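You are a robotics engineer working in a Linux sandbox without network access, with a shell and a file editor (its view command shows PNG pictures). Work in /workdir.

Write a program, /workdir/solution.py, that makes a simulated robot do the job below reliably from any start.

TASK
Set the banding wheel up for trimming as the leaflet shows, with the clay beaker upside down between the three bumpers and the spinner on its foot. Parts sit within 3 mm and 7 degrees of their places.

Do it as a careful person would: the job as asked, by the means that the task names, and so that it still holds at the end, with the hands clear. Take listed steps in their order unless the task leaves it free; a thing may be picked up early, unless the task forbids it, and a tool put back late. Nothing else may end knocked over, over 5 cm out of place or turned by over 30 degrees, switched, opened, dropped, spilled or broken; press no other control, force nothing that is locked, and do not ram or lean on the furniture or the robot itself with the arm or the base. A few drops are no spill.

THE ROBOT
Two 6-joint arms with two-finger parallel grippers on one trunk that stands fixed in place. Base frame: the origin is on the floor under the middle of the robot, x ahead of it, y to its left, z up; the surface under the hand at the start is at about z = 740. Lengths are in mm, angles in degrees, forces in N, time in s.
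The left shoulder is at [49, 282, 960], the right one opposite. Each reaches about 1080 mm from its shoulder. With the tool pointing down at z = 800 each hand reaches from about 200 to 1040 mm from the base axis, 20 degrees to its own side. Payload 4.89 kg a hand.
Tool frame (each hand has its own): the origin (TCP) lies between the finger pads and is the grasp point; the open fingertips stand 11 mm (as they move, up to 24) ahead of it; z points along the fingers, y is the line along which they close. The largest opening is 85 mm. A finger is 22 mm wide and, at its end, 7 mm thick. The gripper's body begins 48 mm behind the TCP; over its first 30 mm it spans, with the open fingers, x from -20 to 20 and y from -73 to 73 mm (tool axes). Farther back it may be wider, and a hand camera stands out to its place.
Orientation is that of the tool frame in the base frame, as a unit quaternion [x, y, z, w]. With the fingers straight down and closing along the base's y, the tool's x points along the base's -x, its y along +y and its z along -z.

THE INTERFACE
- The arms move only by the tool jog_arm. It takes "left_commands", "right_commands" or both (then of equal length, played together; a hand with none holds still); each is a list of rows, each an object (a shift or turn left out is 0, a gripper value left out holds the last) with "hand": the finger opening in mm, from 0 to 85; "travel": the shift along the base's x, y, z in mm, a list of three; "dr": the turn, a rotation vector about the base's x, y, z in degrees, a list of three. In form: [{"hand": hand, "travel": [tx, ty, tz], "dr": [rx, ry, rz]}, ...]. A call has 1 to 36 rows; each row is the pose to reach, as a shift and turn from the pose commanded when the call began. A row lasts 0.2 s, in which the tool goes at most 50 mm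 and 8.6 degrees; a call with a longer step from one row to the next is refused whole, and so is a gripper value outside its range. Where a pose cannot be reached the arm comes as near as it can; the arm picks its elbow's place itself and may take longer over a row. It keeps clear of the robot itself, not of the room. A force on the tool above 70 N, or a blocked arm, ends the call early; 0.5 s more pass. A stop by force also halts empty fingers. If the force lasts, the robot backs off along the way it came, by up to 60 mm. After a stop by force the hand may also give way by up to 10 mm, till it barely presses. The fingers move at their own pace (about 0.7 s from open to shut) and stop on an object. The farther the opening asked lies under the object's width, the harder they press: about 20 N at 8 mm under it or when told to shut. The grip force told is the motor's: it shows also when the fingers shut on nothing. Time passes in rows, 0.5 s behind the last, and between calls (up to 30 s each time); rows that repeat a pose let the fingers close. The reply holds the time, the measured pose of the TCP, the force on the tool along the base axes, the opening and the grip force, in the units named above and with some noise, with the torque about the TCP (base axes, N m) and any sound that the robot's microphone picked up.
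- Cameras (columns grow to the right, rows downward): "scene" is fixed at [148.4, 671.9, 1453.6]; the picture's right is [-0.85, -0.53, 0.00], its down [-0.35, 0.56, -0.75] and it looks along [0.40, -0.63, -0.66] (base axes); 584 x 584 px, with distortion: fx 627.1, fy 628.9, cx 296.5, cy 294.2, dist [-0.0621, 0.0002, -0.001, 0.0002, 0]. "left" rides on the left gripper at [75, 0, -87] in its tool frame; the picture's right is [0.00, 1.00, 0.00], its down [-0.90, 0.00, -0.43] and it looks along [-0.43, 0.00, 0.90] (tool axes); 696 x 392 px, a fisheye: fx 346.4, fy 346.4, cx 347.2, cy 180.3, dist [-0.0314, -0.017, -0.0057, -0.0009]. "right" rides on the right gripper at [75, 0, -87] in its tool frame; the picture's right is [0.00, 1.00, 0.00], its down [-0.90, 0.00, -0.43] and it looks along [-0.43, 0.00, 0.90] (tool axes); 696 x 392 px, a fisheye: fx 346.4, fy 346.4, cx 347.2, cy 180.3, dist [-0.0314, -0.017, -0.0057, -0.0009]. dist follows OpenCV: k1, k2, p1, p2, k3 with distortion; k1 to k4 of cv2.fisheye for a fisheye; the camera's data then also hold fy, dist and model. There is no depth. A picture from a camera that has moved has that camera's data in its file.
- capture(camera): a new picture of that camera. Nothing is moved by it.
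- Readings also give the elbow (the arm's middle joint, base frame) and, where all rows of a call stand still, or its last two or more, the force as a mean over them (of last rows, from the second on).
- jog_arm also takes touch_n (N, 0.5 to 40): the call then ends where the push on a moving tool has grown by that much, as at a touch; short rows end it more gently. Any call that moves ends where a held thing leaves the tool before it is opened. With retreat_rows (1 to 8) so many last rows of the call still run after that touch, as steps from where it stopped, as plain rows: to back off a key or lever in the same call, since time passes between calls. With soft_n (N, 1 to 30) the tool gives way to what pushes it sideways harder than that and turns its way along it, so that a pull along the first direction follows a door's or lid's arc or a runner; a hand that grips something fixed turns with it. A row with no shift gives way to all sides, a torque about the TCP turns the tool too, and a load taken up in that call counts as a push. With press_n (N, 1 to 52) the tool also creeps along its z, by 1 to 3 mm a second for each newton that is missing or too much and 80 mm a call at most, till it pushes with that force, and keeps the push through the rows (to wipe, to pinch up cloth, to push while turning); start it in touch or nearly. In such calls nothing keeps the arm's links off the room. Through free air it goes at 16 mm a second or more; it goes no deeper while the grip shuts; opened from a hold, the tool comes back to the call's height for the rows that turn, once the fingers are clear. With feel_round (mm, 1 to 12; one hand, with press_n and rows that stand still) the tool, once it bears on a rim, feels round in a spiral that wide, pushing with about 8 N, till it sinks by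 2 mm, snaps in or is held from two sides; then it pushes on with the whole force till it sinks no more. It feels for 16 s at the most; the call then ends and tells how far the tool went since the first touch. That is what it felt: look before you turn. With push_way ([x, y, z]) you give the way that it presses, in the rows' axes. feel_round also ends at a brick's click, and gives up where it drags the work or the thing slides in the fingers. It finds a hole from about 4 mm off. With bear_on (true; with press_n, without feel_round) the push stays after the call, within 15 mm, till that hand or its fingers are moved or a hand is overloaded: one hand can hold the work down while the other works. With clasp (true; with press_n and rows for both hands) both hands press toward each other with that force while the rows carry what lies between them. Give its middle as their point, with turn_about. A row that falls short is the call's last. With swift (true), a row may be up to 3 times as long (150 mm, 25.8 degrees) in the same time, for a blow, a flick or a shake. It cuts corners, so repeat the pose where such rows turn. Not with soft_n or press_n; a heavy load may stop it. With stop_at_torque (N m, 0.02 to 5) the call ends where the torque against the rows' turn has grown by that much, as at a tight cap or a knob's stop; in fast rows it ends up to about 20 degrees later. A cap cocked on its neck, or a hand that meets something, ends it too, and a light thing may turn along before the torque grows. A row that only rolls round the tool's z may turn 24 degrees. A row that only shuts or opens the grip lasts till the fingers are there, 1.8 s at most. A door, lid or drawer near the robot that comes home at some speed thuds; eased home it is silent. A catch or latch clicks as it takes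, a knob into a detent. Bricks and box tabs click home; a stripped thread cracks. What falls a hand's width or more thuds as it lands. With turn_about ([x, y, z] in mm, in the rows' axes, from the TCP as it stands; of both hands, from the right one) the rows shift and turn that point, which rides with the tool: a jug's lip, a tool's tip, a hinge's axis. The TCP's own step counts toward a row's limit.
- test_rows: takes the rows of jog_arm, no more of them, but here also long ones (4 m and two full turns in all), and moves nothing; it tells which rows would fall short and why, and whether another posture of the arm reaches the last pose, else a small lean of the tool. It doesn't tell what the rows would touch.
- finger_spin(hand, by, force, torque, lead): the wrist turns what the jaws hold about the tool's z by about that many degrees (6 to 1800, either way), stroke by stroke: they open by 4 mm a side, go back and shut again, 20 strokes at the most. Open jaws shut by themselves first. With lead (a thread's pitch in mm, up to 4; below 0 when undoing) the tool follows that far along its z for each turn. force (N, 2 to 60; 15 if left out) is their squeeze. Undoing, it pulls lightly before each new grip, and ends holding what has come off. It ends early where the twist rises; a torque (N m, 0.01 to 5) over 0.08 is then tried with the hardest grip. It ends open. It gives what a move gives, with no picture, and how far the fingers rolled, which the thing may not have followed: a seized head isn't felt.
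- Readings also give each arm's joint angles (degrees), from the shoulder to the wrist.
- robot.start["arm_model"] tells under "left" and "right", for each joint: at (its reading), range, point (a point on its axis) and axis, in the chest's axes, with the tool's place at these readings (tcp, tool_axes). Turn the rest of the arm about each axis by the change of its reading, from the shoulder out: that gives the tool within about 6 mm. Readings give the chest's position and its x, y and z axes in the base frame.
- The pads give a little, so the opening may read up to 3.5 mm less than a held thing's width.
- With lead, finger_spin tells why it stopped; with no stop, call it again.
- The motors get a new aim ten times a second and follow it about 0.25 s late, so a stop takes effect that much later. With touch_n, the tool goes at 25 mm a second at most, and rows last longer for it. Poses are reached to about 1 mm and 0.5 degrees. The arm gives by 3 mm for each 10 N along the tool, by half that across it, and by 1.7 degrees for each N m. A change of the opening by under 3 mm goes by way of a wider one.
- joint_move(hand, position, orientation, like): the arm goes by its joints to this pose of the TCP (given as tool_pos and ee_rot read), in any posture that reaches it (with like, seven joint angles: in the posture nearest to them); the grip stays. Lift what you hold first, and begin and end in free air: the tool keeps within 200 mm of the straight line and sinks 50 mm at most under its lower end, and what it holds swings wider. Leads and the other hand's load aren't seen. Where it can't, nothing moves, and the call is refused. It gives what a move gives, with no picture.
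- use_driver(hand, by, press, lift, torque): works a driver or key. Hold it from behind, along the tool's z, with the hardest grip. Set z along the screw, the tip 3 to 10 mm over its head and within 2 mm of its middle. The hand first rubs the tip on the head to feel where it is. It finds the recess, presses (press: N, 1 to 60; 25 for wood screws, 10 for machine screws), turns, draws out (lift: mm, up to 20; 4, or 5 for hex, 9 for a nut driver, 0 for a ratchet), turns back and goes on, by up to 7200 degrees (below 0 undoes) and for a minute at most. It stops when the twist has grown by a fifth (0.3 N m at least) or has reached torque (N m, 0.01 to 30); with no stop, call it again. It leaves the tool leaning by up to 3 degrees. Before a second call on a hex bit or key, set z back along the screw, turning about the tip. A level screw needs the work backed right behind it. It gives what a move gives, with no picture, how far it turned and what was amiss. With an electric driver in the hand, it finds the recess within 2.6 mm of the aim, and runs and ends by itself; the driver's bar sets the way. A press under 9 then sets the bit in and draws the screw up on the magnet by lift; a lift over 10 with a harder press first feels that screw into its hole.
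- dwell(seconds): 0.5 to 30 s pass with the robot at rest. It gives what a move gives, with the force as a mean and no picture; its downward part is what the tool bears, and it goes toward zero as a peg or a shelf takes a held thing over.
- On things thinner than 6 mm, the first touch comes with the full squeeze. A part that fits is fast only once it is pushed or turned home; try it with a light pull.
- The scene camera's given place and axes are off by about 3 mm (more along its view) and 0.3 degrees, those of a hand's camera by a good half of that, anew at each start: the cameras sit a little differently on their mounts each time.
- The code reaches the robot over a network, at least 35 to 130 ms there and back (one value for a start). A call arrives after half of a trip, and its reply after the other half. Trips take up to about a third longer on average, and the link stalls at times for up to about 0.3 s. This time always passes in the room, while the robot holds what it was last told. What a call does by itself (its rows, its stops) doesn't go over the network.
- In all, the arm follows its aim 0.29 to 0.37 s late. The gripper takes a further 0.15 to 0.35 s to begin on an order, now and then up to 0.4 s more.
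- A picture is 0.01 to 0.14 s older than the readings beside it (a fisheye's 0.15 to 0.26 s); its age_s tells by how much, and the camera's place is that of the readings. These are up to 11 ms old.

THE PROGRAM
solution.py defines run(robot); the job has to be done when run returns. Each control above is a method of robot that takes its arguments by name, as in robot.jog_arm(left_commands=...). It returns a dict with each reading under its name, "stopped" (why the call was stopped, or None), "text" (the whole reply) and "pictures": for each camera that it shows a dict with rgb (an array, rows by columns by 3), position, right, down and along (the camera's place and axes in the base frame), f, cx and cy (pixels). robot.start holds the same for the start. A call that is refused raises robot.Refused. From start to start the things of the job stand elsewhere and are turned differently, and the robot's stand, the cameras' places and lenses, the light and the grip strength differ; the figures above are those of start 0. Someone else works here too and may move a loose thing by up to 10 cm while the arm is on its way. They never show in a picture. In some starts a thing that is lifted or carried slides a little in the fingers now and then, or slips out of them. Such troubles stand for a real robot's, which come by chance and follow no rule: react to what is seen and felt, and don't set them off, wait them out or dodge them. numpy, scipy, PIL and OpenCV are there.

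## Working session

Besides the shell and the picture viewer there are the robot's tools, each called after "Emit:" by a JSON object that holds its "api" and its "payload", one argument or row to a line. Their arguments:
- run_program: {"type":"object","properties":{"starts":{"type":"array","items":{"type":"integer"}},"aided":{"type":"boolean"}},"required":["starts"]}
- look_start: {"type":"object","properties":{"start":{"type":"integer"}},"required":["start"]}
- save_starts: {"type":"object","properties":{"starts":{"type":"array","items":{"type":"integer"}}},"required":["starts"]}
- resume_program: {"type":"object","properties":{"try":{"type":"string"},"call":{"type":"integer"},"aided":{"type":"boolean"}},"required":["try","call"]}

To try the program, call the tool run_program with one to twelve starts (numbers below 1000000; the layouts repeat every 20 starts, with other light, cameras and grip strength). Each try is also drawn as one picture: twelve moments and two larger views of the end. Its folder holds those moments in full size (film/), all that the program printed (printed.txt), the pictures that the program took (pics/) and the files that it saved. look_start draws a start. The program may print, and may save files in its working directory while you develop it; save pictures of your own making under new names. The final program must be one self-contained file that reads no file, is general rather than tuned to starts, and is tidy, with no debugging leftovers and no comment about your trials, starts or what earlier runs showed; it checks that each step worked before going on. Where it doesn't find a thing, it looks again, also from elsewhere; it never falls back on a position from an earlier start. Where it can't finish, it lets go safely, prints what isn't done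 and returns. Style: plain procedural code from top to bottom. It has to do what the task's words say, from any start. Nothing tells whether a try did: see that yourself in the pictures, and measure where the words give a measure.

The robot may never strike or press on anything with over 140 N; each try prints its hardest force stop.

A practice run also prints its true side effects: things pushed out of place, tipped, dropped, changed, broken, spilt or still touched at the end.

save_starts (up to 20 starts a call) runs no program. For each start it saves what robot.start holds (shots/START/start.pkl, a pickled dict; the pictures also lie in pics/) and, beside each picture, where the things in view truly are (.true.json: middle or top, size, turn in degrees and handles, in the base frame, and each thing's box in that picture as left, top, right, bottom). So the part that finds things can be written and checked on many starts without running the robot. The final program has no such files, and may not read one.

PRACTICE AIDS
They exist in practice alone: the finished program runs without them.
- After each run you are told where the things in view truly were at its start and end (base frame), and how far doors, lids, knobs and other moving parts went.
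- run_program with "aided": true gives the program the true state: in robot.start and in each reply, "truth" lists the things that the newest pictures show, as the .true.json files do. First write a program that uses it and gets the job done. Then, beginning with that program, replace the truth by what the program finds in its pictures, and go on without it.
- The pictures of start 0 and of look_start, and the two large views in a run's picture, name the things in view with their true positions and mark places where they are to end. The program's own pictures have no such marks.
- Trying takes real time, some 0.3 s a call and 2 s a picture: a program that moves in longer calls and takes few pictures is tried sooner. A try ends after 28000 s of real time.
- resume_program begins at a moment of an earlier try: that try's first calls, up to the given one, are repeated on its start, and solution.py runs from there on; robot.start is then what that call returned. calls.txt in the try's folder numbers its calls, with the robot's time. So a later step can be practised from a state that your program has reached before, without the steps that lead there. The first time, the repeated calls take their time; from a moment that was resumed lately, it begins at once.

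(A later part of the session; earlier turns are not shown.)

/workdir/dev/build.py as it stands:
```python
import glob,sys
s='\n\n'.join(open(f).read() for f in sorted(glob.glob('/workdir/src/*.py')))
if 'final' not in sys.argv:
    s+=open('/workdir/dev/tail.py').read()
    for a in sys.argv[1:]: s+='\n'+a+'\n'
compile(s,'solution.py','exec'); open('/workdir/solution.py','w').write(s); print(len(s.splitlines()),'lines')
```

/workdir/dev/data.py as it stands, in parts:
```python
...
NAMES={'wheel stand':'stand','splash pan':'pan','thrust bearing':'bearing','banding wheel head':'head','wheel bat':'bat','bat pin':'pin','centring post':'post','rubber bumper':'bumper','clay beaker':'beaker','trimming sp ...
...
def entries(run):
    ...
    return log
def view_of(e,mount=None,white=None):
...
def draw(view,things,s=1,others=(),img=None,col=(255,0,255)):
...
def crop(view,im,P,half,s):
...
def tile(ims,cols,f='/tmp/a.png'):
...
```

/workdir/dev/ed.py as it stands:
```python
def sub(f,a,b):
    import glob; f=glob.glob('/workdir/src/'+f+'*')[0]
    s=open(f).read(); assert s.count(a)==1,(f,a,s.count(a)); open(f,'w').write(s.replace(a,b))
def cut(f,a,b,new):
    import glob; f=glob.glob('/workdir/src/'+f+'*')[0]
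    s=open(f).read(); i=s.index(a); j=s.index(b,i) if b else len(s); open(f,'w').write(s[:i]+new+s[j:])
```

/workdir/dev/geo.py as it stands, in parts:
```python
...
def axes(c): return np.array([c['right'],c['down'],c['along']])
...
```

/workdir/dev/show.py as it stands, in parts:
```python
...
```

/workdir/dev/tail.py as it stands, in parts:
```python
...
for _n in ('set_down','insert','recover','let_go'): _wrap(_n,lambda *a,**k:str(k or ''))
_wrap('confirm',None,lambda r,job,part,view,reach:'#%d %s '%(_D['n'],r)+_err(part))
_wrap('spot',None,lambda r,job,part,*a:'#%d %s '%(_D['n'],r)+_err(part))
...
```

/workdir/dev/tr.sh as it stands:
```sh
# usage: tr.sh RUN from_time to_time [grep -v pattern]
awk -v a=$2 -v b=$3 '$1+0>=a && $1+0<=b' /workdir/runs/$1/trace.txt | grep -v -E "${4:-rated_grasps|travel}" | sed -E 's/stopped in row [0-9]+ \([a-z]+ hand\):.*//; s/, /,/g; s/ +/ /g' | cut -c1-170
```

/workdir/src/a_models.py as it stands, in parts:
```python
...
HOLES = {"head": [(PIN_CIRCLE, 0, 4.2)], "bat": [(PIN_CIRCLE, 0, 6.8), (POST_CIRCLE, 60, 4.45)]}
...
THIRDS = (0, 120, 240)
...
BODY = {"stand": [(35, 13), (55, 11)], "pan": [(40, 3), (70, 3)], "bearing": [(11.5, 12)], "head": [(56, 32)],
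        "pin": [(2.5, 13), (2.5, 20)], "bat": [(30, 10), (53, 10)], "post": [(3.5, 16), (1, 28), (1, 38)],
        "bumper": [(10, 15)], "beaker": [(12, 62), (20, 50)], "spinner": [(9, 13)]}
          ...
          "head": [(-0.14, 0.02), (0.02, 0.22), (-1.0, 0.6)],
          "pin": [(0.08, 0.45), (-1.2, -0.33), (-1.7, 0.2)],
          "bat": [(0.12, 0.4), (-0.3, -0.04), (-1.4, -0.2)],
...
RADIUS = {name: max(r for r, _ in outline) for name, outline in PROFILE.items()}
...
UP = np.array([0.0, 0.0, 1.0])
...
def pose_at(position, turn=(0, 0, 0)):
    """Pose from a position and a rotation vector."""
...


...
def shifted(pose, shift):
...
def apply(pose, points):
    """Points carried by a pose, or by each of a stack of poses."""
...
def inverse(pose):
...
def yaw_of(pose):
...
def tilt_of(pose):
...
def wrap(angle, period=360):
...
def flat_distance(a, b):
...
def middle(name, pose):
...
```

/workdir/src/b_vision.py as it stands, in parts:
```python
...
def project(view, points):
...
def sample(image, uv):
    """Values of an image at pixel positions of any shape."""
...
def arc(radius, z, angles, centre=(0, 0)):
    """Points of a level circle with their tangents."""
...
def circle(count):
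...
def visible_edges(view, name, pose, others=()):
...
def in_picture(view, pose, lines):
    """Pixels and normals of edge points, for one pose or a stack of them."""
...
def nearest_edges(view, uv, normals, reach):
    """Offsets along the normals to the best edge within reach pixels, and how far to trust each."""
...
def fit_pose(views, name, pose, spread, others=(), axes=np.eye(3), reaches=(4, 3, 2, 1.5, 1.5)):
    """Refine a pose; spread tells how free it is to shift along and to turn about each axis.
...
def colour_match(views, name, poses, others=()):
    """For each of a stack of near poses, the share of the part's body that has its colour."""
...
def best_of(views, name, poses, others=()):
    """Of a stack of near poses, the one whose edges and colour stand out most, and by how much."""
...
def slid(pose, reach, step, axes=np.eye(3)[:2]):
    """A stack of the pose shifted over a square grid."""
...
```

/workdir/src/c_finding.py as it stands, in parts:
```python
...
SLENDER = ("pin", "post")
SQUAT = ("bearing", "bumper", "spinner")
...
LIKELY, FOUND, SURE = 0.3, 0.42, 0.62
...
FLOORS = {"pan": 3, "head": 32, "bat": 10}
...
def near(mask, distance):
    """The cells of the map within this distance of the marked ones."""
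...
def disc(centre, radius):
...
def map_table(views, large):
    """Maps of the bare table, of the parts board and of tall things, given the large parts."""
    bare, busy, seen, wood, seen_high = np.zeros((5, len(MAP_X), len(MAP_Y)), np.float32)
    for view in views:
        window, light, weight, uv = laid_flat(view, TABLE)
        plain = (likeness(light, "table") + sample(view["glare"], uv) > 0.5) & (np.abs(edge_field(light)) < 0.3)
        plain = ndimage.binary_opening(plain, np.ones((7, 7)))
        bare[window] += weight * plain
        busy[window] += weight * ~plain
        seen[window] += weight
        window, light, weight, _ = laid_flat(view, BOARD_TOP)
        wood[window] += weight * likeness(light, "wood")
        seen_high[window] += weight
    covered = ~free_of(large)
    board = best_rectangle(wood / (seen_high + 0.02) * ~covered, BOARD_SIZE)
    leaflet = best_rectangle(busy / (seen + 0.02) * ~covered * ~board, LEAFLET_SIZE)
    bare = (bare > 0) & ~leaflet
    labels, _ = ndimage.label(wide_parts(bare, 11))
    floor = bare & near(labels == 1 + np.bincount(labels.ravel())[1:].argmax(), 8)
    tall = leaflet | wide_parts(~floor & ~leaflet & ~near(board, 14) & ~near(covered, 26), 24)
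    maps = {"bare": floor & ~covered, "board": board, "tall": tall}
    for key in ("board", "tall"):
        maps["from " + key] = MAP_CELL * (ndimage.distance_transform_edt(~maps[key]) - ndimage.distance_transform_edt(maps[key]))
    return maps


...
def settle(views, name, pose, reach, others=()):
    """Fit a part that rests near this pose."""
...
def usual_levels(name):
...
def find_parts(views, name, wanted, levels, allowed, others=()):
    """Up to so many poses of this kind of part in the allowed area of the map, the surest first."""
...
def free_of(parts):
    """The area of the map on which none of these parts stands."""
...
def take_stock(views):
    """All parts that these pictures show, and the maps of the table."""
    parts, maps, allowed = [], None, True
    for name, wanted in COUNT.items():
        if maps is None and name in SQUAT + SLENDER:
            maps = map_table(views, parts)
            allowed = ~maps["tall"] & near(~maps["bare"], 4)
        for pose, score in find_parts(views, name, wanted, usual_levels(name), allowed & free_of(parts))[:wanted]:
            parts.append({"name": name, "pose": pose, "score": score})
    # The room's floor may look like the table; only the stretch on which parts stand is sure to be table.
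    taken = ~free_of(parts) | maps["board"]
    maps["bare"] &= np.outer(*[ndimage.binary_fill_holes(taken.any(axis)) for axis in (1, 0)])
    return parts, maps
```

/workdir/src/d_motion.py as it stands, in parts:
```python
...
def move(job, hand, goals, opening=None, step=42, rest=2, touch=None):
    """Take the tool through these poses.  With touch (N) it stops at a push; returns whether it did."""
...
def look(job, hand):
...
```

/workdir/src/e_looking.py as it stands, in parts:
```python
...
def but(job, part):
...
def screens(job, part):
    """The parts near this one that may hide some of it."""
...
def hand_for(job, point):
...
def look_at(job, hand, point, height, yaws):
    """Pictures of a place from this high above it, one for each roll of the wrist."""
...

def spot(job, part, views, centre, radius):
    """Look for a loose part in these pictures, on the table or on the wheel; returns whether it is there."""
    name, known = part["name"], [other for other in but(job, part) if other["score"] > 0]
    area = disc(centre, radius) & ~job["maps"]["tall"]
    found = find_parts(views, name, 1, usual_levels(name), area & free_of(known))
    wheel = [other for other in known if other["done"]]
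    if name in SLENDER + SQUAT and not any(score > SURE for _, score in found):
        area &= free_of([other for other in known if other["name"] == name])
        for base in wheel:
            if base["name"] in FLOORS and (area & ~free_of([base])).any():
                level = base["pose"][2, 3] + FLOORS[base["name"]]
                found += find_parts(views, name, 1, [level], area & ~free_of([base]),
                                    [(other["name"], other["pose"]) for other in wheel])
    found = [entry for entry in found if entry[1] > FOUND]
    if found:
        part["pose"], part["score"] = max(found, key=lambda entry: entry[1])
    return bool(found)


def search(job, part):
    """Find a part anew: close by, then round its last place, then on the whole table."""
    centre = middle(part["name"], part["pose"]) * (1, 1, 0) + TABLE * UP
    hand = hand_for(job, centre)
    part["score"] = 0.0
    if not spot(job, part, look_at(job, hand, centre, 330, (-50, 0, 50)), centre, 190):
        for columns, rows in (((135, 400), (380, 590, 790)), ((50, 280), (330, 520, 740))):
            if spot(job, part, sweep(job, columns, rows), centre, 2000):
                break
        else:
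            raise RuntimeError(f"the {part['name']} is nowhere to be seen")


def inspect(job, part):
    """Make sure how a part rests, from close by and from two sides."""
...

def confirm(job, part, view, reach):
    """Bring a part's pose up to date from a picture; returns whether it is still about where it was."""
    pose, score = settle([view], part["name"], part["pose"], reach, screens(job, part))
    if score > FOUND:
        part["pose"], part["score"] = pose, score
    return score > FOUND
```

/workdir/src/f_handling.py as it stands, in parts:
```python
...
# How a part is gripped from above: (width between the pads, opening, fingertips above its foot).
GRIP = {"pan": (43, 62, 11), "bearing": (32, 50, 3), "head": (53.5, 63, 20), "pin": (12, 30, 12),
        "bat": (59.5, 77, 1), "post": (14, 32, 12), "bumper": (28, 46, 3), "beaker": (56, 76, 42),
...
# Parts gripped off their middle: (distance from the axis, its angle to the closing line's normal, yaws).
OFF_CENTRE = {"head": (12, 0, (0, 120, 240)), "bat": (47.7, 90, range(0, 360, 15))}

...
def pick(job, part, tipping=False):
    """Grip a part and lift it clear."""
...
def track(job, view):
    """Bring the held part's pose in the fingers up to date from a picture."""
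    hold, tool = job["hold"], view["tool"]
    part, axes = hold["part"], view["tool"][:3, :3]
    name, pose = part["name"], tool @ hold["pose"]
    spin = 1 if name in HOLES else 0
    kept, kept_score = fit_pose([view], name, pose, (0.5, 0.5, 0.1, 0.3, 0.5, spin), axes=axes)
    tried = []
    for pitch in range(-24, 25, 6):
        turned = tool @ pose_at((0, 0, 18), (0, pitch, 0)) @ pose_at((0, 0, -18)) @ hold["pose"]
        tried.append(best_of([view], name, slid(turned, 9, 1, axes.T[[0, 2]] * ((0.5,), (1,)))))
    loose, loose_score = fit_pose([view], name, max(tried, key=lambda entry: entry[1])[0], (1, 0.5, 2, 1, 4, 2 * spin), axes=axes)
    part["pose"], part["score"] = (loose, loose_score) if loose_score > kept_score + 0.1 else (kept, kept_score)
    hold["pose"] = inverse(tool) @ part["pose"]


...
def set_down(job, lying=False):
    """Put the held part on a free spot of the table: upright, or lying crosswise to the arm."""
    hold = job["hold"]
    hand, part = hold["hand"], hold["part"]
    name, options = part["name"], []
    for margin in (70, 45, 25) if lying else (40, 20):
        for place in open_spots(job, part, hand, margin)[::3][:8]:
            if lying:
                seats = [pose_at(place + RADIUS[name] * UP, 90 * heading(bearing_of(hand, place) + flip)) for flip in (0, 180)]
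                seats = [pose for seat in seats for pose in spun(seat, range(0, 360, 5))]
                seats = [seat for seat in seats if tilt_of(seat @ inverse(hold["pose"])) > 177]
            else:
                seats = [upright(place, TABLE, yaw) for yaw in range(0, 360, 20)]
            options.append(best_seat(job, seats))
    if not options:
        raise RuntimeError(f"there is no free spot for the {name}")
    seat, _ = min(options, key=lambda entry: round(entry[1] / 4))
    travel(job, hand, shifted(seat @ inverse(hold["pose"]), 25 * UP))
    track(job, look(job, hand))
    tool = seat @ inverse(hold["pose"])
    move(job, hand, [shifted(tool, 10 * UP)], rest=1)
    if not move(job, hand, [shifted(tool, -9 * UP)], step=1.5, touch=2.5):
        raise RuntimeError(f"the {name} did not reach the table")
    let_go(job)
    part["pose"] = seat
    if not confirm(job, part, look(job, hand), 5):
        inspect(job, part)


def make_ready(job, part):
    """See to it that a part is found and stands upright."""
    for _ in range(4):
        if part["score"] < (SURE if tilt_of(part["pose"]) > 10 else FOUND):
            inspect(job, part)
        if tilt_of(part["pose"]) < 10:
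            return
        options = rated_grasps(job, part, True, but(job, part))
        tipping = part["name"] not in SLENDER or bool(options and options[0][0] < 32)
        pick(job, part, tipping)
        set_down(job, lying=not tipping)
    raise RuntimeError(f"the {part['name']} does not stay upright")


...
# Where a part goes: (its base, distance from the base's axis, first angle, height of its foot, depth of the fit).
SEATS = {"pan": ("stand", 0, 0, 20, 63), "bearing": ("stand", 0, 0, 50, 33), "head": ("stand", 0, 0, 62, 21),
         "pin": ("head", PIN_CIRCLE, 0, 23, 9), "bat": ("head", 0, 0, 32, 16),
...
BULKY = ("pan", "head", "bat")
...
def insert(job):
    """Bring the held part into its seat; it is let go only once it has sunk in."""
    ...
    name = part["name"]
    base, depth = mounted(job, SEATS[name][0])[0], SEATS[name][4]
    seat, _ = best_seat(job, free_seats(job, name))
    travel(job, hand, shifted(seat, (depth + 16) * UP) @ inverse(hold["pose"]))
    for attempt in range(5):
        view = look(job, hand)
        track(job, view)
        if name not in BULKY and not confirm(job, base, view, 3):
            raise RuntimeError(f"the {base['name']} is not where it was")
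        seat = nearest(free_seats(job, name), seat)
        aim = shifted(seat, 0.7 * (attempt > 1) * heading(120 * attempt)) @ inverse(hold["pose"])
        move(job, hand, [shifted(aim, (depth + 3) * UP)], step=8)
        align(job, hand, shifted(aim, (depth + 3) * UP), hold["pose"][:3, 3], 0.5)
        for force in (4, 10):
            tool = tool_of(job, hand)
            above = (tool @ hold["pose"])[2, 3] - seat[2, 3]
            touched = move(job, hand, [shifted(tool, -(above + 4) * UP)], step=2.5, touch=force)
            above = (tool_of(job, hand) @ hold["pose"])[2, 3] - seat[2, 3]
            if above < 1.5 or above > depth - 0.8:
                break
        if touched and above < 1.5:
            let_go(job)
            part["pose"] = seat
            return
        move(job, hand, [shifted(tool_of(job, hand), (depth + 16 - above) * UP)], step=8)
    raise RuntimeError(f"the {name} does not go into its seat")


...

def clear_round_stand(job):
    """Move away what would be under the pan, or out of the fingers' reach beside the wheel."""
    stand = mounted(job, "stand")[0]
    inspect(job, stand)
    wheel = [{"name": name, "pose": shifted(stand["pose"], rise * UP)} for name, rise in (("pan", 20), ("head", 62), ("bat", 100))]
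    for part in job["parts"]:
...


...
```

```bash
cd /workdir/dev && S=3 H=55 C=4 python3 show.py 015_start3 37:pin 38:pin 39:pin 44:pin 45:pin 49:pin 50:pin 51:pin && cp /tmp/a.png /tmp/b.png && S=1.3 H=160 C=3 python3 show.py 015_start4 35:head 36:head 37:head
```

```text
(no output)
```

View /tmp/b.png

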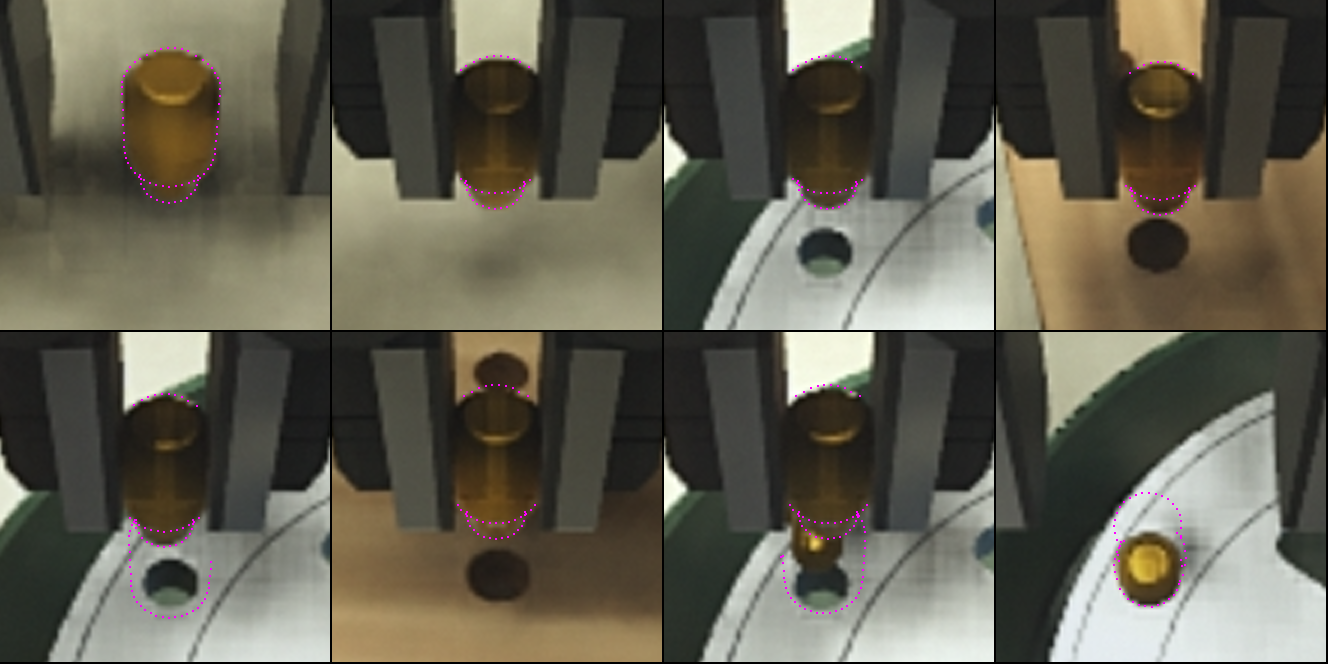

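View /tmp/a.png

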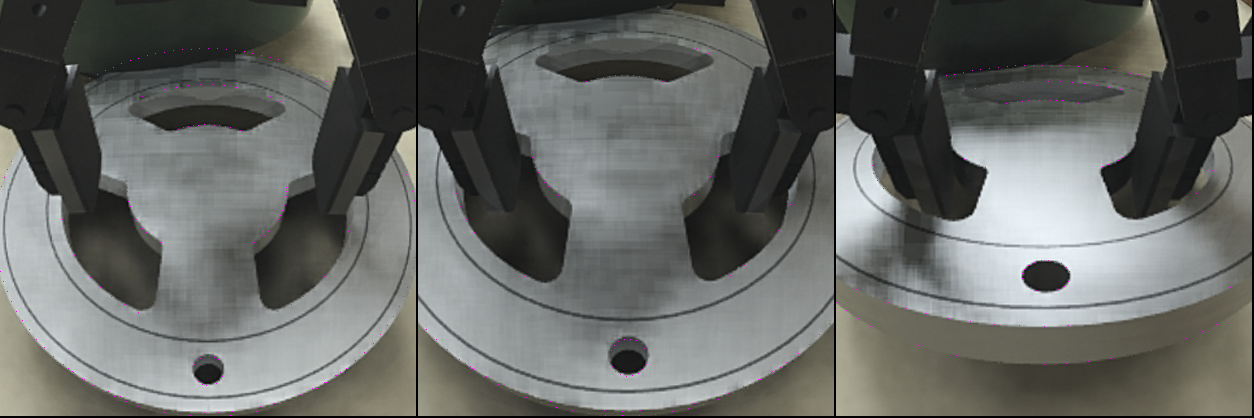

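```bash
cd /workdir && bash dev/tr.sh 015_start4 30 190 | cut -c1-150 | head -70; grep -i -E "force|gap" runs/007_start4/printed.txt | cut -c1-220 | sed -n 1,14p
```

```text
 32.2 survey: 
 32.2 fit_part ======== pan cpu 19
 32.2 inspect stand@[690.0,-48.2,781.6] t0 s0.78 ERR[0.0,-0.2,0.6] T0
 57.7 spot: #13 True stand@[690.3,-48.1,781.6] t0 s0.71 ERR[0.3,-0.1,0.6] T0
 57.7 inspect: stand@[690.3,-48.1,781.6] t0 s0.71 ERR[0.3,-0.1,0.6] T0
 67.8 confirm: #14 False stand@[690.3,-48.1,781.6] t0 s0.71 ERR[66.3,38.9,0.6] T0
 67.8 inspect stand@[690.3,-48.1,781.6] t0 s0.71 ERR[66.3,38.9,0.6] T0
 74.4 spot: #16 False stand@[690.3,-48.1,781.6] t0 s0.71 ERR[66.3,38.9,0.6] T0
 74.4 search stand@[690.3,-48.1,781.6] t0 s0.00 ERR[66.3,38.9,0.6] T0
 84.1 spot: #19 True stand@[623.3,-86.8,781.6] t0 s0.73 ERR[-0.7,0.2,0.6] T0
 84.1 search: stand@[623.3,-86.8,781.6] t0 s0.73 ERR[-0.7,0.2,0.6] T0
 96.0 spot: #21 True stand@[623.6,-86.8,781.6] t0 s0.73 ERR[-0.4,0.2,0.6] T0
 96.0 inspect: stand@[623.6,-86.8,781.6] t0 s0.73 ERR[-0.4,0.2,0.6] T0
 96.0 pick pan@[631.8,178.8,768.3] t0 s0.75 ERR[-1.2,-1.2,0.3] T0
 103.8 confirm: #22 True pan@[633.8,179.6,768.3] t0 s0.67 ERR[0.8,-0.4,0.3] T0
 105.2 confirm: #23 True pan@[633.3,179.5,768.3] t0 s0.65 ERR[0.3,-0.5,0.3] T0
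 108.8 move: touch=6 -> False at [634.2,179.8,773.1] foot F[1.2,-0.5,-0.4] gap 62.3 
 108.8 confirm: #24 True pan@[633.7,179.5,768.3] t0 s0.62 ERR[0.7,-0.5,0.3] T0
 108.8 align: [-0.61,-0.32,0.13] aim [633.72,179.5,753.23]
 112.7 track: #25 pan@[633.9,179.3,791.9] t0 s0.69 ERR[-0.1,0.3,-0.1] T0 in hand [0.52,0.05,33.1] axis [0.1,0.0] gap 42.2
 112.7 pick: pan@[633.9,179.3,791.9] t0 s0.69 ERR[-0.1,0.3,-0.1] T0
 112.7 insert 
 116.5 track: #26 pan@[623.0,-86.0,868.5] t0 s0.94 ERR[0.0,0.0,-0.5] T1 in hand [0.43,-0.0,32.99] axis [0.4,0.0] gap 42.2
 119.5 align: [0.12,-0.39,0.39] aim [623.62,-86.84,826.0]
 125.5 move: touch=4 -> True at [624.4,-86.8,810.2] foot [623.9,-86.55,777.21] F[-0.4,-1.2,-2.3] gap 42.2 
 128.3 move: touch=10 -> False at [624.6,-86.6,793.0] foot [624.17,-86.37,760.01] F[0.3,-2.3,5.8] gap 42.2 
 131.4 track: #27 pan@[623.3,-86.2,863.7] t1 s0.87 ERR[0.3,-0.2,-0.3] T0 in hand [0.32,0.0,32.93] axis [0.8,0.0] gap 42.2
 134.4 align: [-0.24,0.42,-0.17] aim [623.62,-86.84,826.0]
 142.0 move: touch=4 -> True at [624.5,-86.9,793.5] foot [623.77,-86.41,760.58] F[0.1,-0.5,-1.0] gap 42.2 
 142.0 let_go 
 146.2 confirm: #28 True pan@[622.2,-87.1,788.3] t0 s0.52 ERR[-1.8,-1.1,-3.7] T5
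 146.2 fit_part ======== bearing cpu 23
 146.2 pick bearing@[822.6,-386.2,746.0] t0 s0.76 ERR[-0.4,-0.2,0.0] T0
 156.8 confirm: #29 True bearing@[823.1,-386.1,746.0] t0 s0.69 ERR[0.1,-0.1,0.0] T0
 159.1 move: touch=6 -> False at [822.9,-384.8,766.8] foot F[-0.3,-1.1,-0.1] gap 50.5 
 159.1 confirm: #30 True bearing@[823.6,-386.1,746.0] t0 s0.57 ERR[0.6,-0.1,0.0] T0
 160.5 align: [0.42,-0.14,0.03] aim [823.62,-386.08,746.53]
 163.9 track: #31 bearing@[823.3,-385.5,769.4] t1 s0.73 ERR[0.3,-0.5,-0.6] T0 in hand [-0.24,0.0,26.65] axis [-0.8,-0.1] gap 31.7
 163.9 pick: bearing@[823.3,-385.5,769.4] t1 s0.73 ERR[0.3,-0.5,-0.6] T0
 163.9 insert 
 168.2 track: #32 bearing@[624.2,-87.5,845.5] t0 s0.85 ERR[0.2,0.5,-0.5] T1 in hand [-0.14,-0.04,26.69] axis [-1.1,-0.0] gap 31.7
 168.2 confirm: #32 True stand@[624.0,-87.0,781.6] t0 s0.79 ERR[0.0,-0.0,0.6] T0
 172.5 align: [0.28,0.27,-0.32] aim [624.0,-87.03,826.0]
 176.5 move: touch=4 -> True at [623.6,-87.4,816.9] foot [624.22,-87.39,790.22] F[0.7,-0.8,1.2] gap 31.1 
 176.5 let_go 
 181.0 confirm: #33 True bearing@[622.7,-87.5,796.0] t0 s0.50 ERR[-1.3,-0.5,0.0] T0
 181.0 fit_part ======== head cpu 24
 183.1 confirm: #34 True stand@[623.3,-86.9,781.6] t0 s0.59 ERR[-0.7,0.1,0.6] T0
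 183.1 pick head@[578.8,-237.5,756.0] t0 s0.88 ERR[-0.2,-0.5,-1.0] T2 dyaw0.3
 187.8 confirm: #35 True head@[579.6,-236.1,756.0] t0 s0.56 ERR[0.6,0.9,-1.0] T2 dyaw0.5
collar top 14.2 [634.0, 180.0, 786.2] [0.0, 1.0, 0.0, 0.0] F [0.7, 0.2, 0.2] M [0.0, 0.0, 0.02] gap 40.1 0.1 stopped in row 9 (left hand): the force on the tool changed by as much []
pre 21.8 [633.4, 179.6, 773.0] [0.0, 1.0, 0.0, 0.0] F [-0.5, -0.2, -0.3] M [0.0, 0.01, -0.01] gap 60.3 0.0  [('left_mean force', [0.03, -0.23, -0.06])]
grip 24.3 [633.3, 179.7, 773.1] [0.0, 1.0, 0.0, 0.0] F [-0.3, -0.2, 0.5] M [-0.09, 0.0, 0.0] gap 42.7 31.6  [('left_mean force', [-0.36, -0.08, 0.31])]
lift 26.6 [632.5, 179.8, 880.1] [0.0, 1.0, 0.0, 0.0] F [0.2, -0.6, -2.2] M [0.03, -0.02, 0.0] gap 42.7 31.6  [('left_mean force', [-0.09, 0.09, -1.59])]
over 34.0 [690.1, -48.0, 874.5] [0.0, 1.0, 0.0, 0.0] F [0.3, -0.9, -2.8] M [0.01, 0.01, -0.02] gap 42.7 31.6  [('left_mean force', [0.06, -0.2, -1.9])]
down 39.4 [689.5, -47.8, 793.2] [0.0, 1.0, 0.0, 0.0] F [-0.3, -0.6, -2.3] M [-0.01, 0.02, -0.01] gap 42.7 31.9 stopped in row 14 (left hand): the force on the tool changed by as muc []
open 41.7 [689.5, -47.8, 793.3] [0.0, 1.0, 0.0, 0.0] F [0.6, 0.2, -0.5] M [0.02, 0.0, 0.0] gap 60.4 0.1  [('left_mean force', [-0.02, 0.18, -0.28])]
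grip bearing 57.9 [823.3, -385.7, 765.3] [0.0, 1.0, 0.0, 0.0] F [0.0, 0.0, -0.3] M [-0.02, 0.0, 0.01] gap 31.6 32.0  [('right_mean force', [0.36, 0.02, 0.02])]
down 72.1 [690.6, -48.1, 815.1] [0.0, 1.0, 0.0, 0.0] F [0.6, -0.3, 1.6] M [-0.03, -0.02, 0.02] gap 31.6 32.2 stopped in row 16 (right hand): the force on the tool changed by as mu []
in windows 87.5 [590.4, -237.4, 782.0] [-0.008, 1.0, 0.001, 0.002] F [-0.8, 0.6, 1.1] M [-0.01, 0.0, 0.0] gap 70.8 0.6 stopped in row 8 (right hand): the force on the tool changed by as muc []
grip head 90.0 [590.7, -237.4, 784.5] [-0.008, 1.0, 0.0, 0.001] F [-2.2, 0.1, 6.9] M [-0.06, 0.08, 0.02] gap 53.3 31.6  [('right_mean force', [-0.96, -0.05, 5.65])]
lift 92.6 [589.6, -237.9, 877.8] [-0.008, 1.0, 0.001, 0.002] F [0.6, 0.0, -3.6] M [0.01, -0.04, -0.01] gap 53.3 31.2  [('right_mean force', [-0.22, -0.12, -3.83])]
down 102.6 [702.8, -48.5, 846.6] [-0.008, 1.0, 0.001, -0.001] F [-0.1, 0.4, -2.3] M [0.0, -0.03, -0.01] gap 53.3 30.9 stopped in row 10 (right hand): the force on the tool changed by as mu []
```

```bash
cd /workdir && grep -n "========" runs/015_start0/trace.txt | head -6; bash dev/tr.sh 015_start0 112 190 "rated|travel|let_go|insert |pick:" | head -40
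```

```text
19:  33.4  fit_part ======== pan cpu 21
53: 115.9  fit_part ======== bearing cpu 23
95: 191.2  fit_part ======== bearing cpu 25
119: 230.7  fit_part ======== head cpu 26
143: 273.1  fit_part ======== pin cpu 27
164: 305.4  fit_part ======== pin cpu 28
 115.9 confirm: #20 True pan@[563.2,-32.8,788.3] t0 s0.82 ERR[0.2,0.2,0.3] T0
 115.9 fit_part ======== bearing cpu 23
 115.9 pick bearing@[688.5,-409.2,746.0] t0 s0.78 ERR[-0.5,-0.2,0.0] T0
 120.9 confirm: #21 True bearing@[689.2,-408.7,746.0] t0 s0.66 ERR[0.2,0.3,0.0] T0
 123.1 move: touch=6 -> False at [689.1,-404.5,767.4] foot F[0.5,0.5,-0.7] gap 50.5 
 123.1 confirm: #22 True bearing@[689.2,-408.7,746.0] t0 s0.72 ERR[0.2,0.3,0.0] T0
 124.5 align: [-0.92,0.01,0.33] aim [689.24,-408.74,746.53]
 127.9 track: #23 bearing@[689.1,-409.7,770.5] t1 s0.82 ERR[0.1,0.3,-0.5] T0 in hand [0.95,0.03,26.15] axis [-0.6,0.0] gap 31.1
 132.4 track: #24 bearing@[562.6,-32.1,844.8] t1 s0.87 ERR[0.6,-0.1,-0.2] T0 in hand [0.93,-0.12,26.18] axis [-0.9,-0.0] gap 31.1
 132.4 confirm: #24 True stand@[561.4,-34.2,781.6] t0 s0.60 ERR[-1.6,-1.2,0.6] T0
 138.0 align: [-0.74,0.64,-0.11] aim [561.41,-34.18,826.0]
 139.2 move: touch=4 -> True at [562.7,-35.2,849.0] foot [562.35,-35.62,822.81] F[-0.1,-0.1,0.1] gap 31.1 
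 140.9 track: #25 bearing@[562.1,-35.6,845.3] t0 s0.81 ERR[0.1,0.4,0.3] T1 in hand [0.93,-0.11,26.21] axis [-1.1,-0.1] gap 31.1
 140.9 confirm: #25 True stand@[561.2,-34.0,781.6] t0 s0.61 ERR[-1.8,-1.0,0.6] T0
 143.9 align: [0.13,0.2,-0.58] aim [561.21,-34.01,826.0]
 145.9 move: touch=4 -> True at [563.2,-33.2,840.8] foot [563.03,-33.5,814.58] F[0.3,0.0,0.1] gap 31.1 
 149.4 move: touch=10 -> False at [563.1,-32.8,816.2] foot [562.98,-33.09,789.98] F[3.3,-1.1,5.5] gap 31.1 
 151.9 track: #26 bearing@[562.5,-33.2,841.9] t0 s0.82 ERR[0.5,-0.2,-0.1] T0 in hand [0.92,-0.11,26.25] axis [-1.6,-0.1] gap 31.1
 151.9 confirm: #26 True stand@[561.1,-34.6,781.6] t0 s0.54 ERR[-1.9,-1.6,0.6] T0
 156.2 align: [-0.37,-0.02,0.76] aim [560.72,-35.23,826.0]
 157.4 move: touch=4 -> True at [561.4,-34.9,849.0] foot [561.24,-35.19,822.74] F[0.6,-0.6,0.5] gap 31.1 
 159.1 track: #27 bearing@[560.3,-35.5,844.9] t0 s0.84 ERR[0.3,-0.5,-0.1] T0 in hand [0.88,-0.1,26.27] axis [-1.7,-0.1] gap 31.1
 159.1 confirm: #27 True stand@[560.7,-34.4,781.6] t0 s0.62 ERR[-2.3,-1.4,0.6] T0
 160.8 align: [-0.29,0.18,-0.81] aim [561.36,-34.42,826.0]
 162.2 move: touch=4 -> True at [561.1,-34.0,848.4] foot [561.2,-34.09,822.11] F[0.9,1.1,0.5] gap 31.1 
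 166.3 move: touch=10 -> False at [562.9,-33.6,815.8] foot [563.1,-33.66,789.51] F[4.1,3.7,6.8] gap 31.1 
 168.8 track: #28 bearing@[561.0,-34.8,842.3] t0 s0.87 ERR[0.0,0.2,0.3] T0 in hand [0.83,-0.07,26.31] axis [-2.3,-0.2] gap 31.1
 168.8 confirm: #28 True stand@[560.9,-34.5,781.6] t0 s0.57 ERR[-2.1,-1.5,0.6] T0
 173.0 align: [0.02,-0.18,0.52] aim [560.59,-33.93,826.0]
 174.3 move: touch=4 -> True at [560.2,-33.8,848.9] foot [560.47,-33.75,822.58] F[0.2,0.0,0.0] gap 31.1 
 176.0 recover 
 178.2 set_down 
 183.1 track: #29 bearing@[500.8,-201.4,771.2] t1 s0.84 ERR[0.8,-0.4,-0.8] T0 in hand [0.85,0.01,26.34] axis [-2.8,-0.1] gap 31.1
 186.9 move: touch=2.5 -> True at [501.0,-198.6,766.2] foot [501.42,-198.61,739.85] F[0.3,0.0,0.1] gap 31.1 
```

```bash
cd /workdir/dev && PRE=1 S=3 H=100 C=3 python3 show.py 015_start0 24:stand,pan,bearing && cp /tmp/a.png /tmp/1.png && S=3 H=100 C=3 python3 show.py 015_start0 24:stand && cp /tmp/a.png /tmp/2.png && python3 -c "
from data import *
tile([np.array(Image.open('/tmp/%d.png'%i))[:,:602] for i in (1,2)],2)"
```

```text
(no output)
```

View /tmp/a.png

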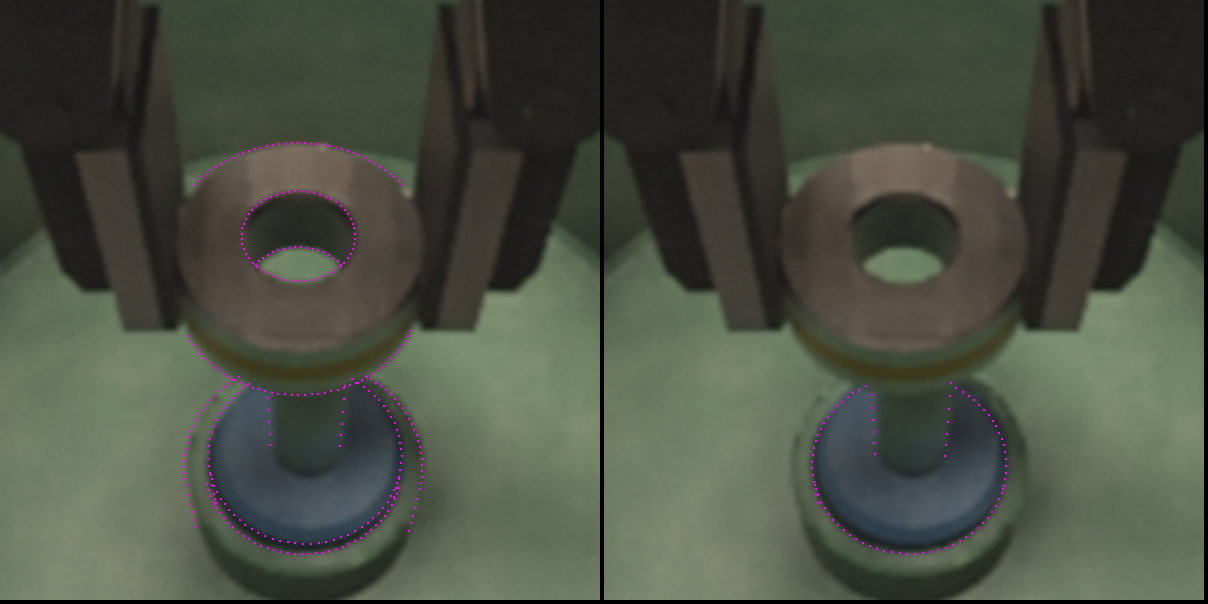

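```bash
cd /workdir/dev && python3 - <<'EOF'
from ed import *
sub('a','"pin": [(2.5, 13), (2.5, 20)]','"pin": [(1.5, 4), (2.5, 13), (2.5, 20)]')
sub('a','(-1.2, -0.33), (-1.7, 0.2)]','(-1.2, -0.33), (-2.5, 0.2)]')
sub('c','maps = {"bare": floor & ~covered, "board": board, "tall": tall}','maps = {"bare": floor, "board": board, "tall": tall}')
cut('c','''    # The room's floor may look''','    return parts, maps','''    # The table goes on under all parts but the bat, which has a rest.  Beyond the parts, it may end anywhere.
    taken = ~free_of(parts) | maps["board"]
    fixed = ~free_of([part for part in parts if part["name"] == "bat"]) | maps["board"] | maps["tall"]
    maps["bare"] = (maps["bare"] | near(taken, 25)) & ~fixed
    maps["bare"] &= np.outer(*[ndimage.binary_fill_holes(taken.any(axis)) for axis in (1, 0)])
''')
sub('c','''allowed = ~maps["tall"] & near(~maps["bare"], 4)''','''allowed = ~maps["tall"] & near(~maps["bare"], 4)''')
cut('e','def spot(','def search(','''def note(job, part, pose, score):
    """Take down a part's pose; what sits on it has gone along, and so has the whole wheel if it went far."""
    if part["done"]:
        turn = wrap(yaw_of(pose) - yaw_of(part["pose"]), 120) if part["name"] in HOLES else 0
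        change = pose_at(pose[:3, 3], (0, 0, turn)) @ pose_at(-part["pose"][:3, 3])
        far = flat_distance(pose[:3, 3], part["pose"][:3, 3]) > 4
        for other in but(job, part):
            if other["done"] and (far or other["pose"][2, 3] > pose[2, 3]):
                other["pose"] = change @ other["pose"]
    part["pose"], part["score"] = pose, score


def spot(job, part, views, centre, radius):
    """Look for a part in these pictures, on the table or on the wheel; returns whether it is there."""
    name, known = part["name"], [other for other in but(job, part) if other["score"] > 0]
    area = disc(centre, radius) & ~job["maps"]["tall"]
    if part["done"]:
        found = find_parts(views, name, 1, [part["pose"][2, 3]], area)
    else:
        found = find_parts(views, name, 1, usual_levels(name), area & free_of(known))
    wheel = [other for other in known if other["done"]]
    if name in SLENDER + SQUAT and not any(score > SURE for _, score in found):
        area &= free_of([other for other in known if other["name"] == name])
        for base in wheel:
            if base["name"] in FLOORS and (area & ~free_of([base])).any():
                level = base["pose"][2, 3] + FLOORS[base["name"]]
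                found += find_parts(views, name, 1, [level], area & ~free_of([base]),
                                    [(other["name"], other["pose"]) for other in wheel])
    found = [entry for entry in found if entry[1] > FOUND]
    if found:
        note(job, part, *max(found, key=lambda entry: entry[1]))
    return bool(found)


''')
cut('e','def confirm(',None,'''def confirm(job, part, views, reach):
    """Bring a part's pose up to date from pictures; returns whether it is still about where it was."""
    pose, score = settle(views, part["name"], part["pose"], reach, screens(job, part))
    if score > FOUND:
        note(job, part, pose, score)
    return score > FOUND
''')
import re
s=open('../src/f_handling.py').read()
s=re.sub(r'confirm\(job, (\w+), (look\(job, hand\)|view), ',r'confirm(job, \1, [\2], ',s)
open('../src/f_handling.py','w').write(s)
sub('f','"head": (53.5, 63, 20)','"head": (53.5, 60, 20)')
sub('f','"head": (12, 0, (0, 120, 240))','"head": (11.5, 0, THIRDS)')
cut('f','''    kept, kept_score = fit_pose''','''    hold["pose"] = inverse(tool) @ part''','''    best, best_score = fit_pose([view], name, pose, (0.5, 0.5, 0.1, 0.3, 0.5, spin), axes=axes)
    if best_score < SURE:
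        tried, handicap = [], 0.15
        for pitch in range(-30, 31, 6):
            turned = tool @ pose_at((0, 0, 18), (0, pitch, 0)) @ pose_at((0, 0, -18)) @ hold["pose"]
            tried.append(best_of([view], name, slid(turned, 9, 1, axes.T[[0, 2]] * ((0.5,), (1,)))))
        for start, _ in sorted(tried, key=lambda entry: -entry[1])[:3]:
            pose, score = fit_pose([view], name, start, (1, 0.5, 2, 1, 4, 2 * spin), axes=axes)
            if score > max(best_score + handicap, FOUND):
                best, best_score, handicap = pose, score, 0
    part["pose"], part["score"] = best, max(best_score, 0.01)
''')
sub('f','shifted(tool, -9 * UP)], step=1.5','shifted(tool, -16 * UP)], step=1.5')
sub('f','"bearing": ("stand", 0, 0, 50, 33), "head": ("stand", 0, 0, 62, 21)','"bearing": ("pan", 0, 0, 30, 33), "head": ("pan", 0, 0, 42, 21)')
sub('f','''            raise RuntimeError(f"the {base['name']} is not where it was")
''','''            base["score"] = 0.0
            raise RuntimeError(f"the {base['name']} is not where it was")
''')
sub('f','0.7 * (attempt > 1)','(0.7 if name in SLENDER else 1.3) * (attempt > 1)')
sub('f','''            touched = move(job, hand, [shifted(tool, -(above + 4) * UP)], step=2.5, touch=force)''','''            move(job, hand, [shifted(tool, -(above + 5) * UP)], step=2.5, touch=force)''')
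sub('f','if touched and above < 1.5:','if -2.5 < above < 1.5:')
cut('f','''    make_ready(job, part)
    if name == "pan":''','def clear_round_stand','''    if base["score"] == 0:
        inspect(job, base)
    make_ready(job, part)
    if name == "pan":
        clear_round_stand(job)
    if name in BULKY:
        centre = middle(base["name"], base["pose"])
        if not confirm(job, base, look_at(job, hand_for(job, part["pose"][:3, 3]), centre, 200, (0,)), 6):
            base["score"] = 0.0
            raise RuntimeError(f"the {base['name']} is not where it was")
    pick(job, part)
    insert(job)
    seat, hand = part["pose"], job["hand"]
    seen = confirm(job, part, [look(job, hand)], 2)
    seen = seen or confirm(job, part, look_at(job, hand, middle(name, seat), 150 + RADIUS[name], (-45, 45)), 2)
    if not seen or flat_distance(part["pose"][:3, 3], seat[:3, 3]) > 3.5:
        part["score"] = 0.0
        raise RuntimeError(f"the {name} does not show in its seat")
    part["done"] = True


''')
s=open('tail.py').read().replace("lambda r,job,part,view,reach","lambda r,job,part,views,reach"); open('tail.py','w').write(s)
EOF
cat > trk.py <<'EOF'
# usage: trk.py RUNGLOB [names] : re-run track on logged pictures, from the logged prior
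from data import *
for r in sorted(glob.glob('/workdir/runs/'+sys.argv[1])):
    for n,e in enumerate(entries(r)):
        if 'held' in e and (len(sys.argv)<3 or e['parts'][e['held']][0] in sys.argv[2]):
            name=e['parts'][e['held']][0]; v=view_of(e); part={'name':name}
            job={'hold':{'part':part,'pose':np.array(e['heldpose'])}}; track(job,v)
            t=min([t for t in e['truth'] if NAMES.get(t['name'])==name] or [None],key=lambda t:np.linalg.norm(middle(name,part['pose'])-t['centre']) if t else 0)
            print(r[-10:],n,name,'s%.2f'%part['score'],'t%.0f'%tilt_of(part['pose']),(middle(name,part['pose'])-t['centre'],t['tilt']) if t else '')
EOF
python3 trk.py '015_start[03]' pin | head -24
```

```text
015_start0 47 pin s0.48 t0 (array([-0.76,  0.28,  0.3 ]), 0)
015_start0 48 pin s0.44 t0 (array([ 3.18,  1.9 , -5.01]), 1)
015_start0 53 pin s0.55 t0 (array([-0.3 ,  0.48,  0.09]), 1)
015_start0 54 pin s0.41 t0 (array([-0.06,  0.33,  0.09]), 0)
015_start0 59 pin s0.48 t0 (array([ 0.02,  0.06, -0.01]), 0)
015_start0 60 pin s0.36 t0 (array([0.17, 0.09, 0.09]), 0)
015_start0 61 pin s0.12 t0 (array([-0.95,  0.03, -2.35]), 25)
015_start0 62 pin s0.10 t0 (array([ 0.1 , -0.67, -1.79]), 27)
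015_start0 63 pin s0.37 t0 (array([ 1.86,  0.81, -3.58]), 1)
015_start0 64 pin s0.16 t0 (array([ 2.67,  1.29, -3.61]), 24)
015_start0 113 pin s0.39 t90 (array([ 0.29,  0.12, -0.11]), 90)
015_start0 114 pin s0.33 t90 (array([-0.  ,  0.12, -0.4 ]), 90)
015_start0 118 pin s0.68 t90 (array([0.03, 0.95, 0.2 ]), 90)
015_start0 119 pin s0.49 t0 (array([0.13, 0.45, 0.84]), 1)
015_start0 125 pin s0.35 t0 (array([0.09, 0.33, 0.49]), 0)
015_start0 126 pin s0.59 t0 (array([ -0.52,   0.75, -17.33]), 24)
015_start0 127 pin s0.38 t0 (array([ -0.18,   1.51, -17.67]), 23)
015_start0 128 pin s0.33 t0 (array([  3.02,  -0.46, -16.48]), 12)
015_start0 129 pin s0.37 t0 (array([  3.08,  -0.57, -24.38]), 19)
015_start0 130 pin s0.32 t0 (array([  2.38,  -1.26, -25.07]), 19)
015_start0 131 pin s0.42 t0 (array([  2.58,  -0.02, -24.87]), 19)
015_start0 132 pin s0.40 t0 (array([  3.25,  -0.05, -24.37]), 20)
015_start0 133 pin s0.15 t0 (array([ -1.05,  -1.15, -23.86]), 31)
015_start3 38 pin s0.44 t0 (array([ 0.5 ,  0.02, -0.1 ]), 0)
```

```bash
cd /workdir/dev && cat > t.py <<'EOF'
from data import *
ims=[]
for r,ns in (('015_start0',(47,48,54,60,63)),('015_start3',(38,39,45))):
    L=entries('/workdir/runs/'+r)
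    for n in ns:
        e=L[n]; v=view_of(e); p=v['tool']@np.array(e['heldpose'])
        body=np.vstack([arc(r_, z, circle(4))[:, :3] for r_, z in BODY['pin']]); uv=project(v,apply(p,body)); li=sample(v['light'],uv); t=np.log(li)/2
        lines=visible_edges(v,'pin',p); uv2,nn=in_picture(v,p,lines); k=sample(v['clear'],uv2)>.99; off,tr=nearest_edges(v,uv2[k],nn[k],2)
        print(n,'col %.2f'%colour_match([v],'pin',p[None])[0],'n',k.sum(),'met',(tr*(abs(off)<.9)).sum().round(1),'rg',(t[:,0]-t[:,1])[::4],'bg',(t[:,2]-t[:,1])[::4],'br',t.mean(1)[::4],sample(v['clear'],uv).mean())
        im=cv2.resize((v['rgb']/255.)**.6*255*(0.6+0.4*v['clear'][...,None]),None,fx=4,fy=4,interpolation=cv2.INTER_CUBIC).clip(0,255).astype(np.uint8)
        ims.append(crop(v,draw(v,[('pin',p)],4,img=im),apply(v['tool'],(0,0,25)),40,4))
tile(ims,4)
EOF
python3 t.py
```

```text
47 col 0.77 n 40 met 25.0 rg [0.28 0.28 0.19] bg [-0.56 -0.51 -0.28] br [-1.02 -1.15 -1.49] 1.0
48 col 0.72 n 39 met 25.8 rg [0.3  0.27 0.2 ] bg [-0.51 -0.44 -0.23] br [-1.11 -1.21 -1.57] 1.0
54 col 0.74 n 39 met 21.0 rg [0.31 0.23 0.23] bg [-0.58 -0.33 -0.31] br [-1.22 -1.48 -1.52] 1.0
60 col 0.55 n 40 met 22.9 rg [0.28 0.2  0.21] bg [-0.45 -0.21 -0.29] br [-1.26 -1.55 -1.54] 1.0
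63 col 0.47 n 41 met 31.7 rg [0.26 0.19 0.2 ] bg [-0.43 -0.23 -0.23] br [-1.19 -1.52 -1.45] 1.0
38 col 0.62 n 41 met 25.0 rg [0.29 0.19 0.18] bg [-0.64 -0.22 -0.27] br [-1.15 -1.63 -1.64] 1.0
39 col 0.51 n 41 met 27.0 rg [0.22 0.12 0.16] bg [-0.46 -0.18 -0.21] br [-1.26 -1.63 -1.55] 1.0
45 col 0.52 n 40 met 27.2 rg [0.23 0.14 0.17] bg [-0.48 -0.15 -0.26] br [-1.33 -1.74 -1.36] 1.0
```

View /tmp/a.png

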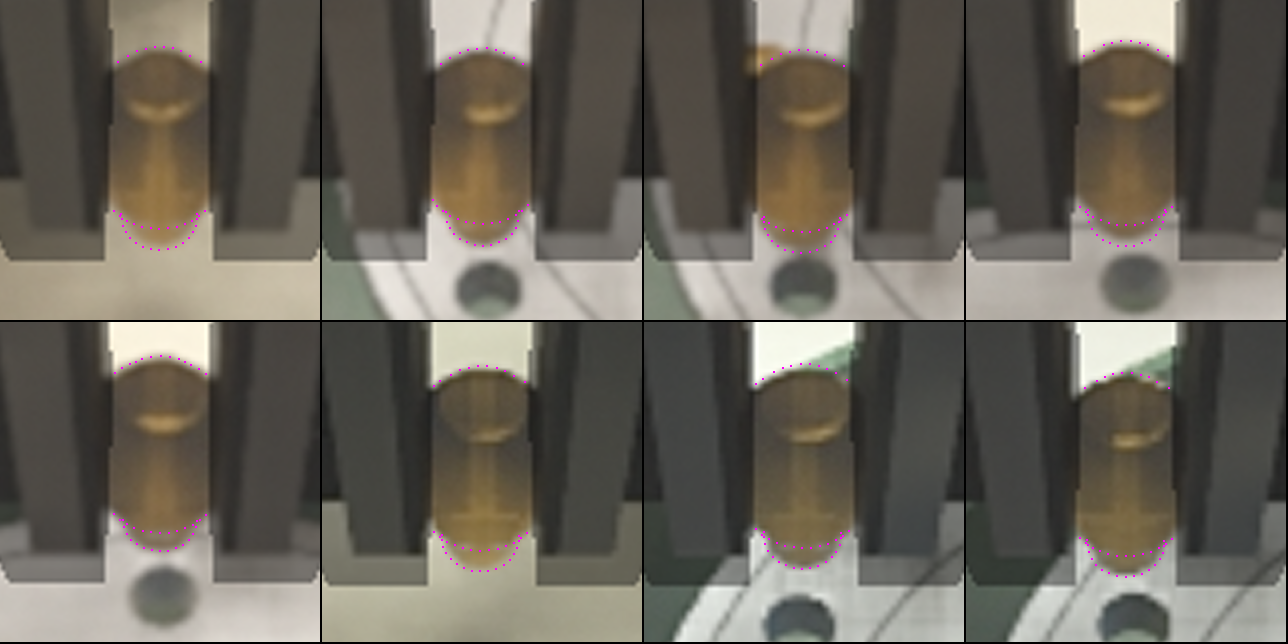

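```bash
cd /workdir/dev && python3 - <<'EOF'
from ed import *
sub('f','''    if best_score < SURE:
        tried, handicap = [], 0.15''','''    if best_score < (0.22 if name in SLENDER else FOUND):
        tried, handicap = [], 0.1''')
sub('f','if score > max(best_score + handicap, FOUND):','if score > best_score + handicap:')
EOF
cd .. && python3 dev/build.py
```

```text
1434 lines
```

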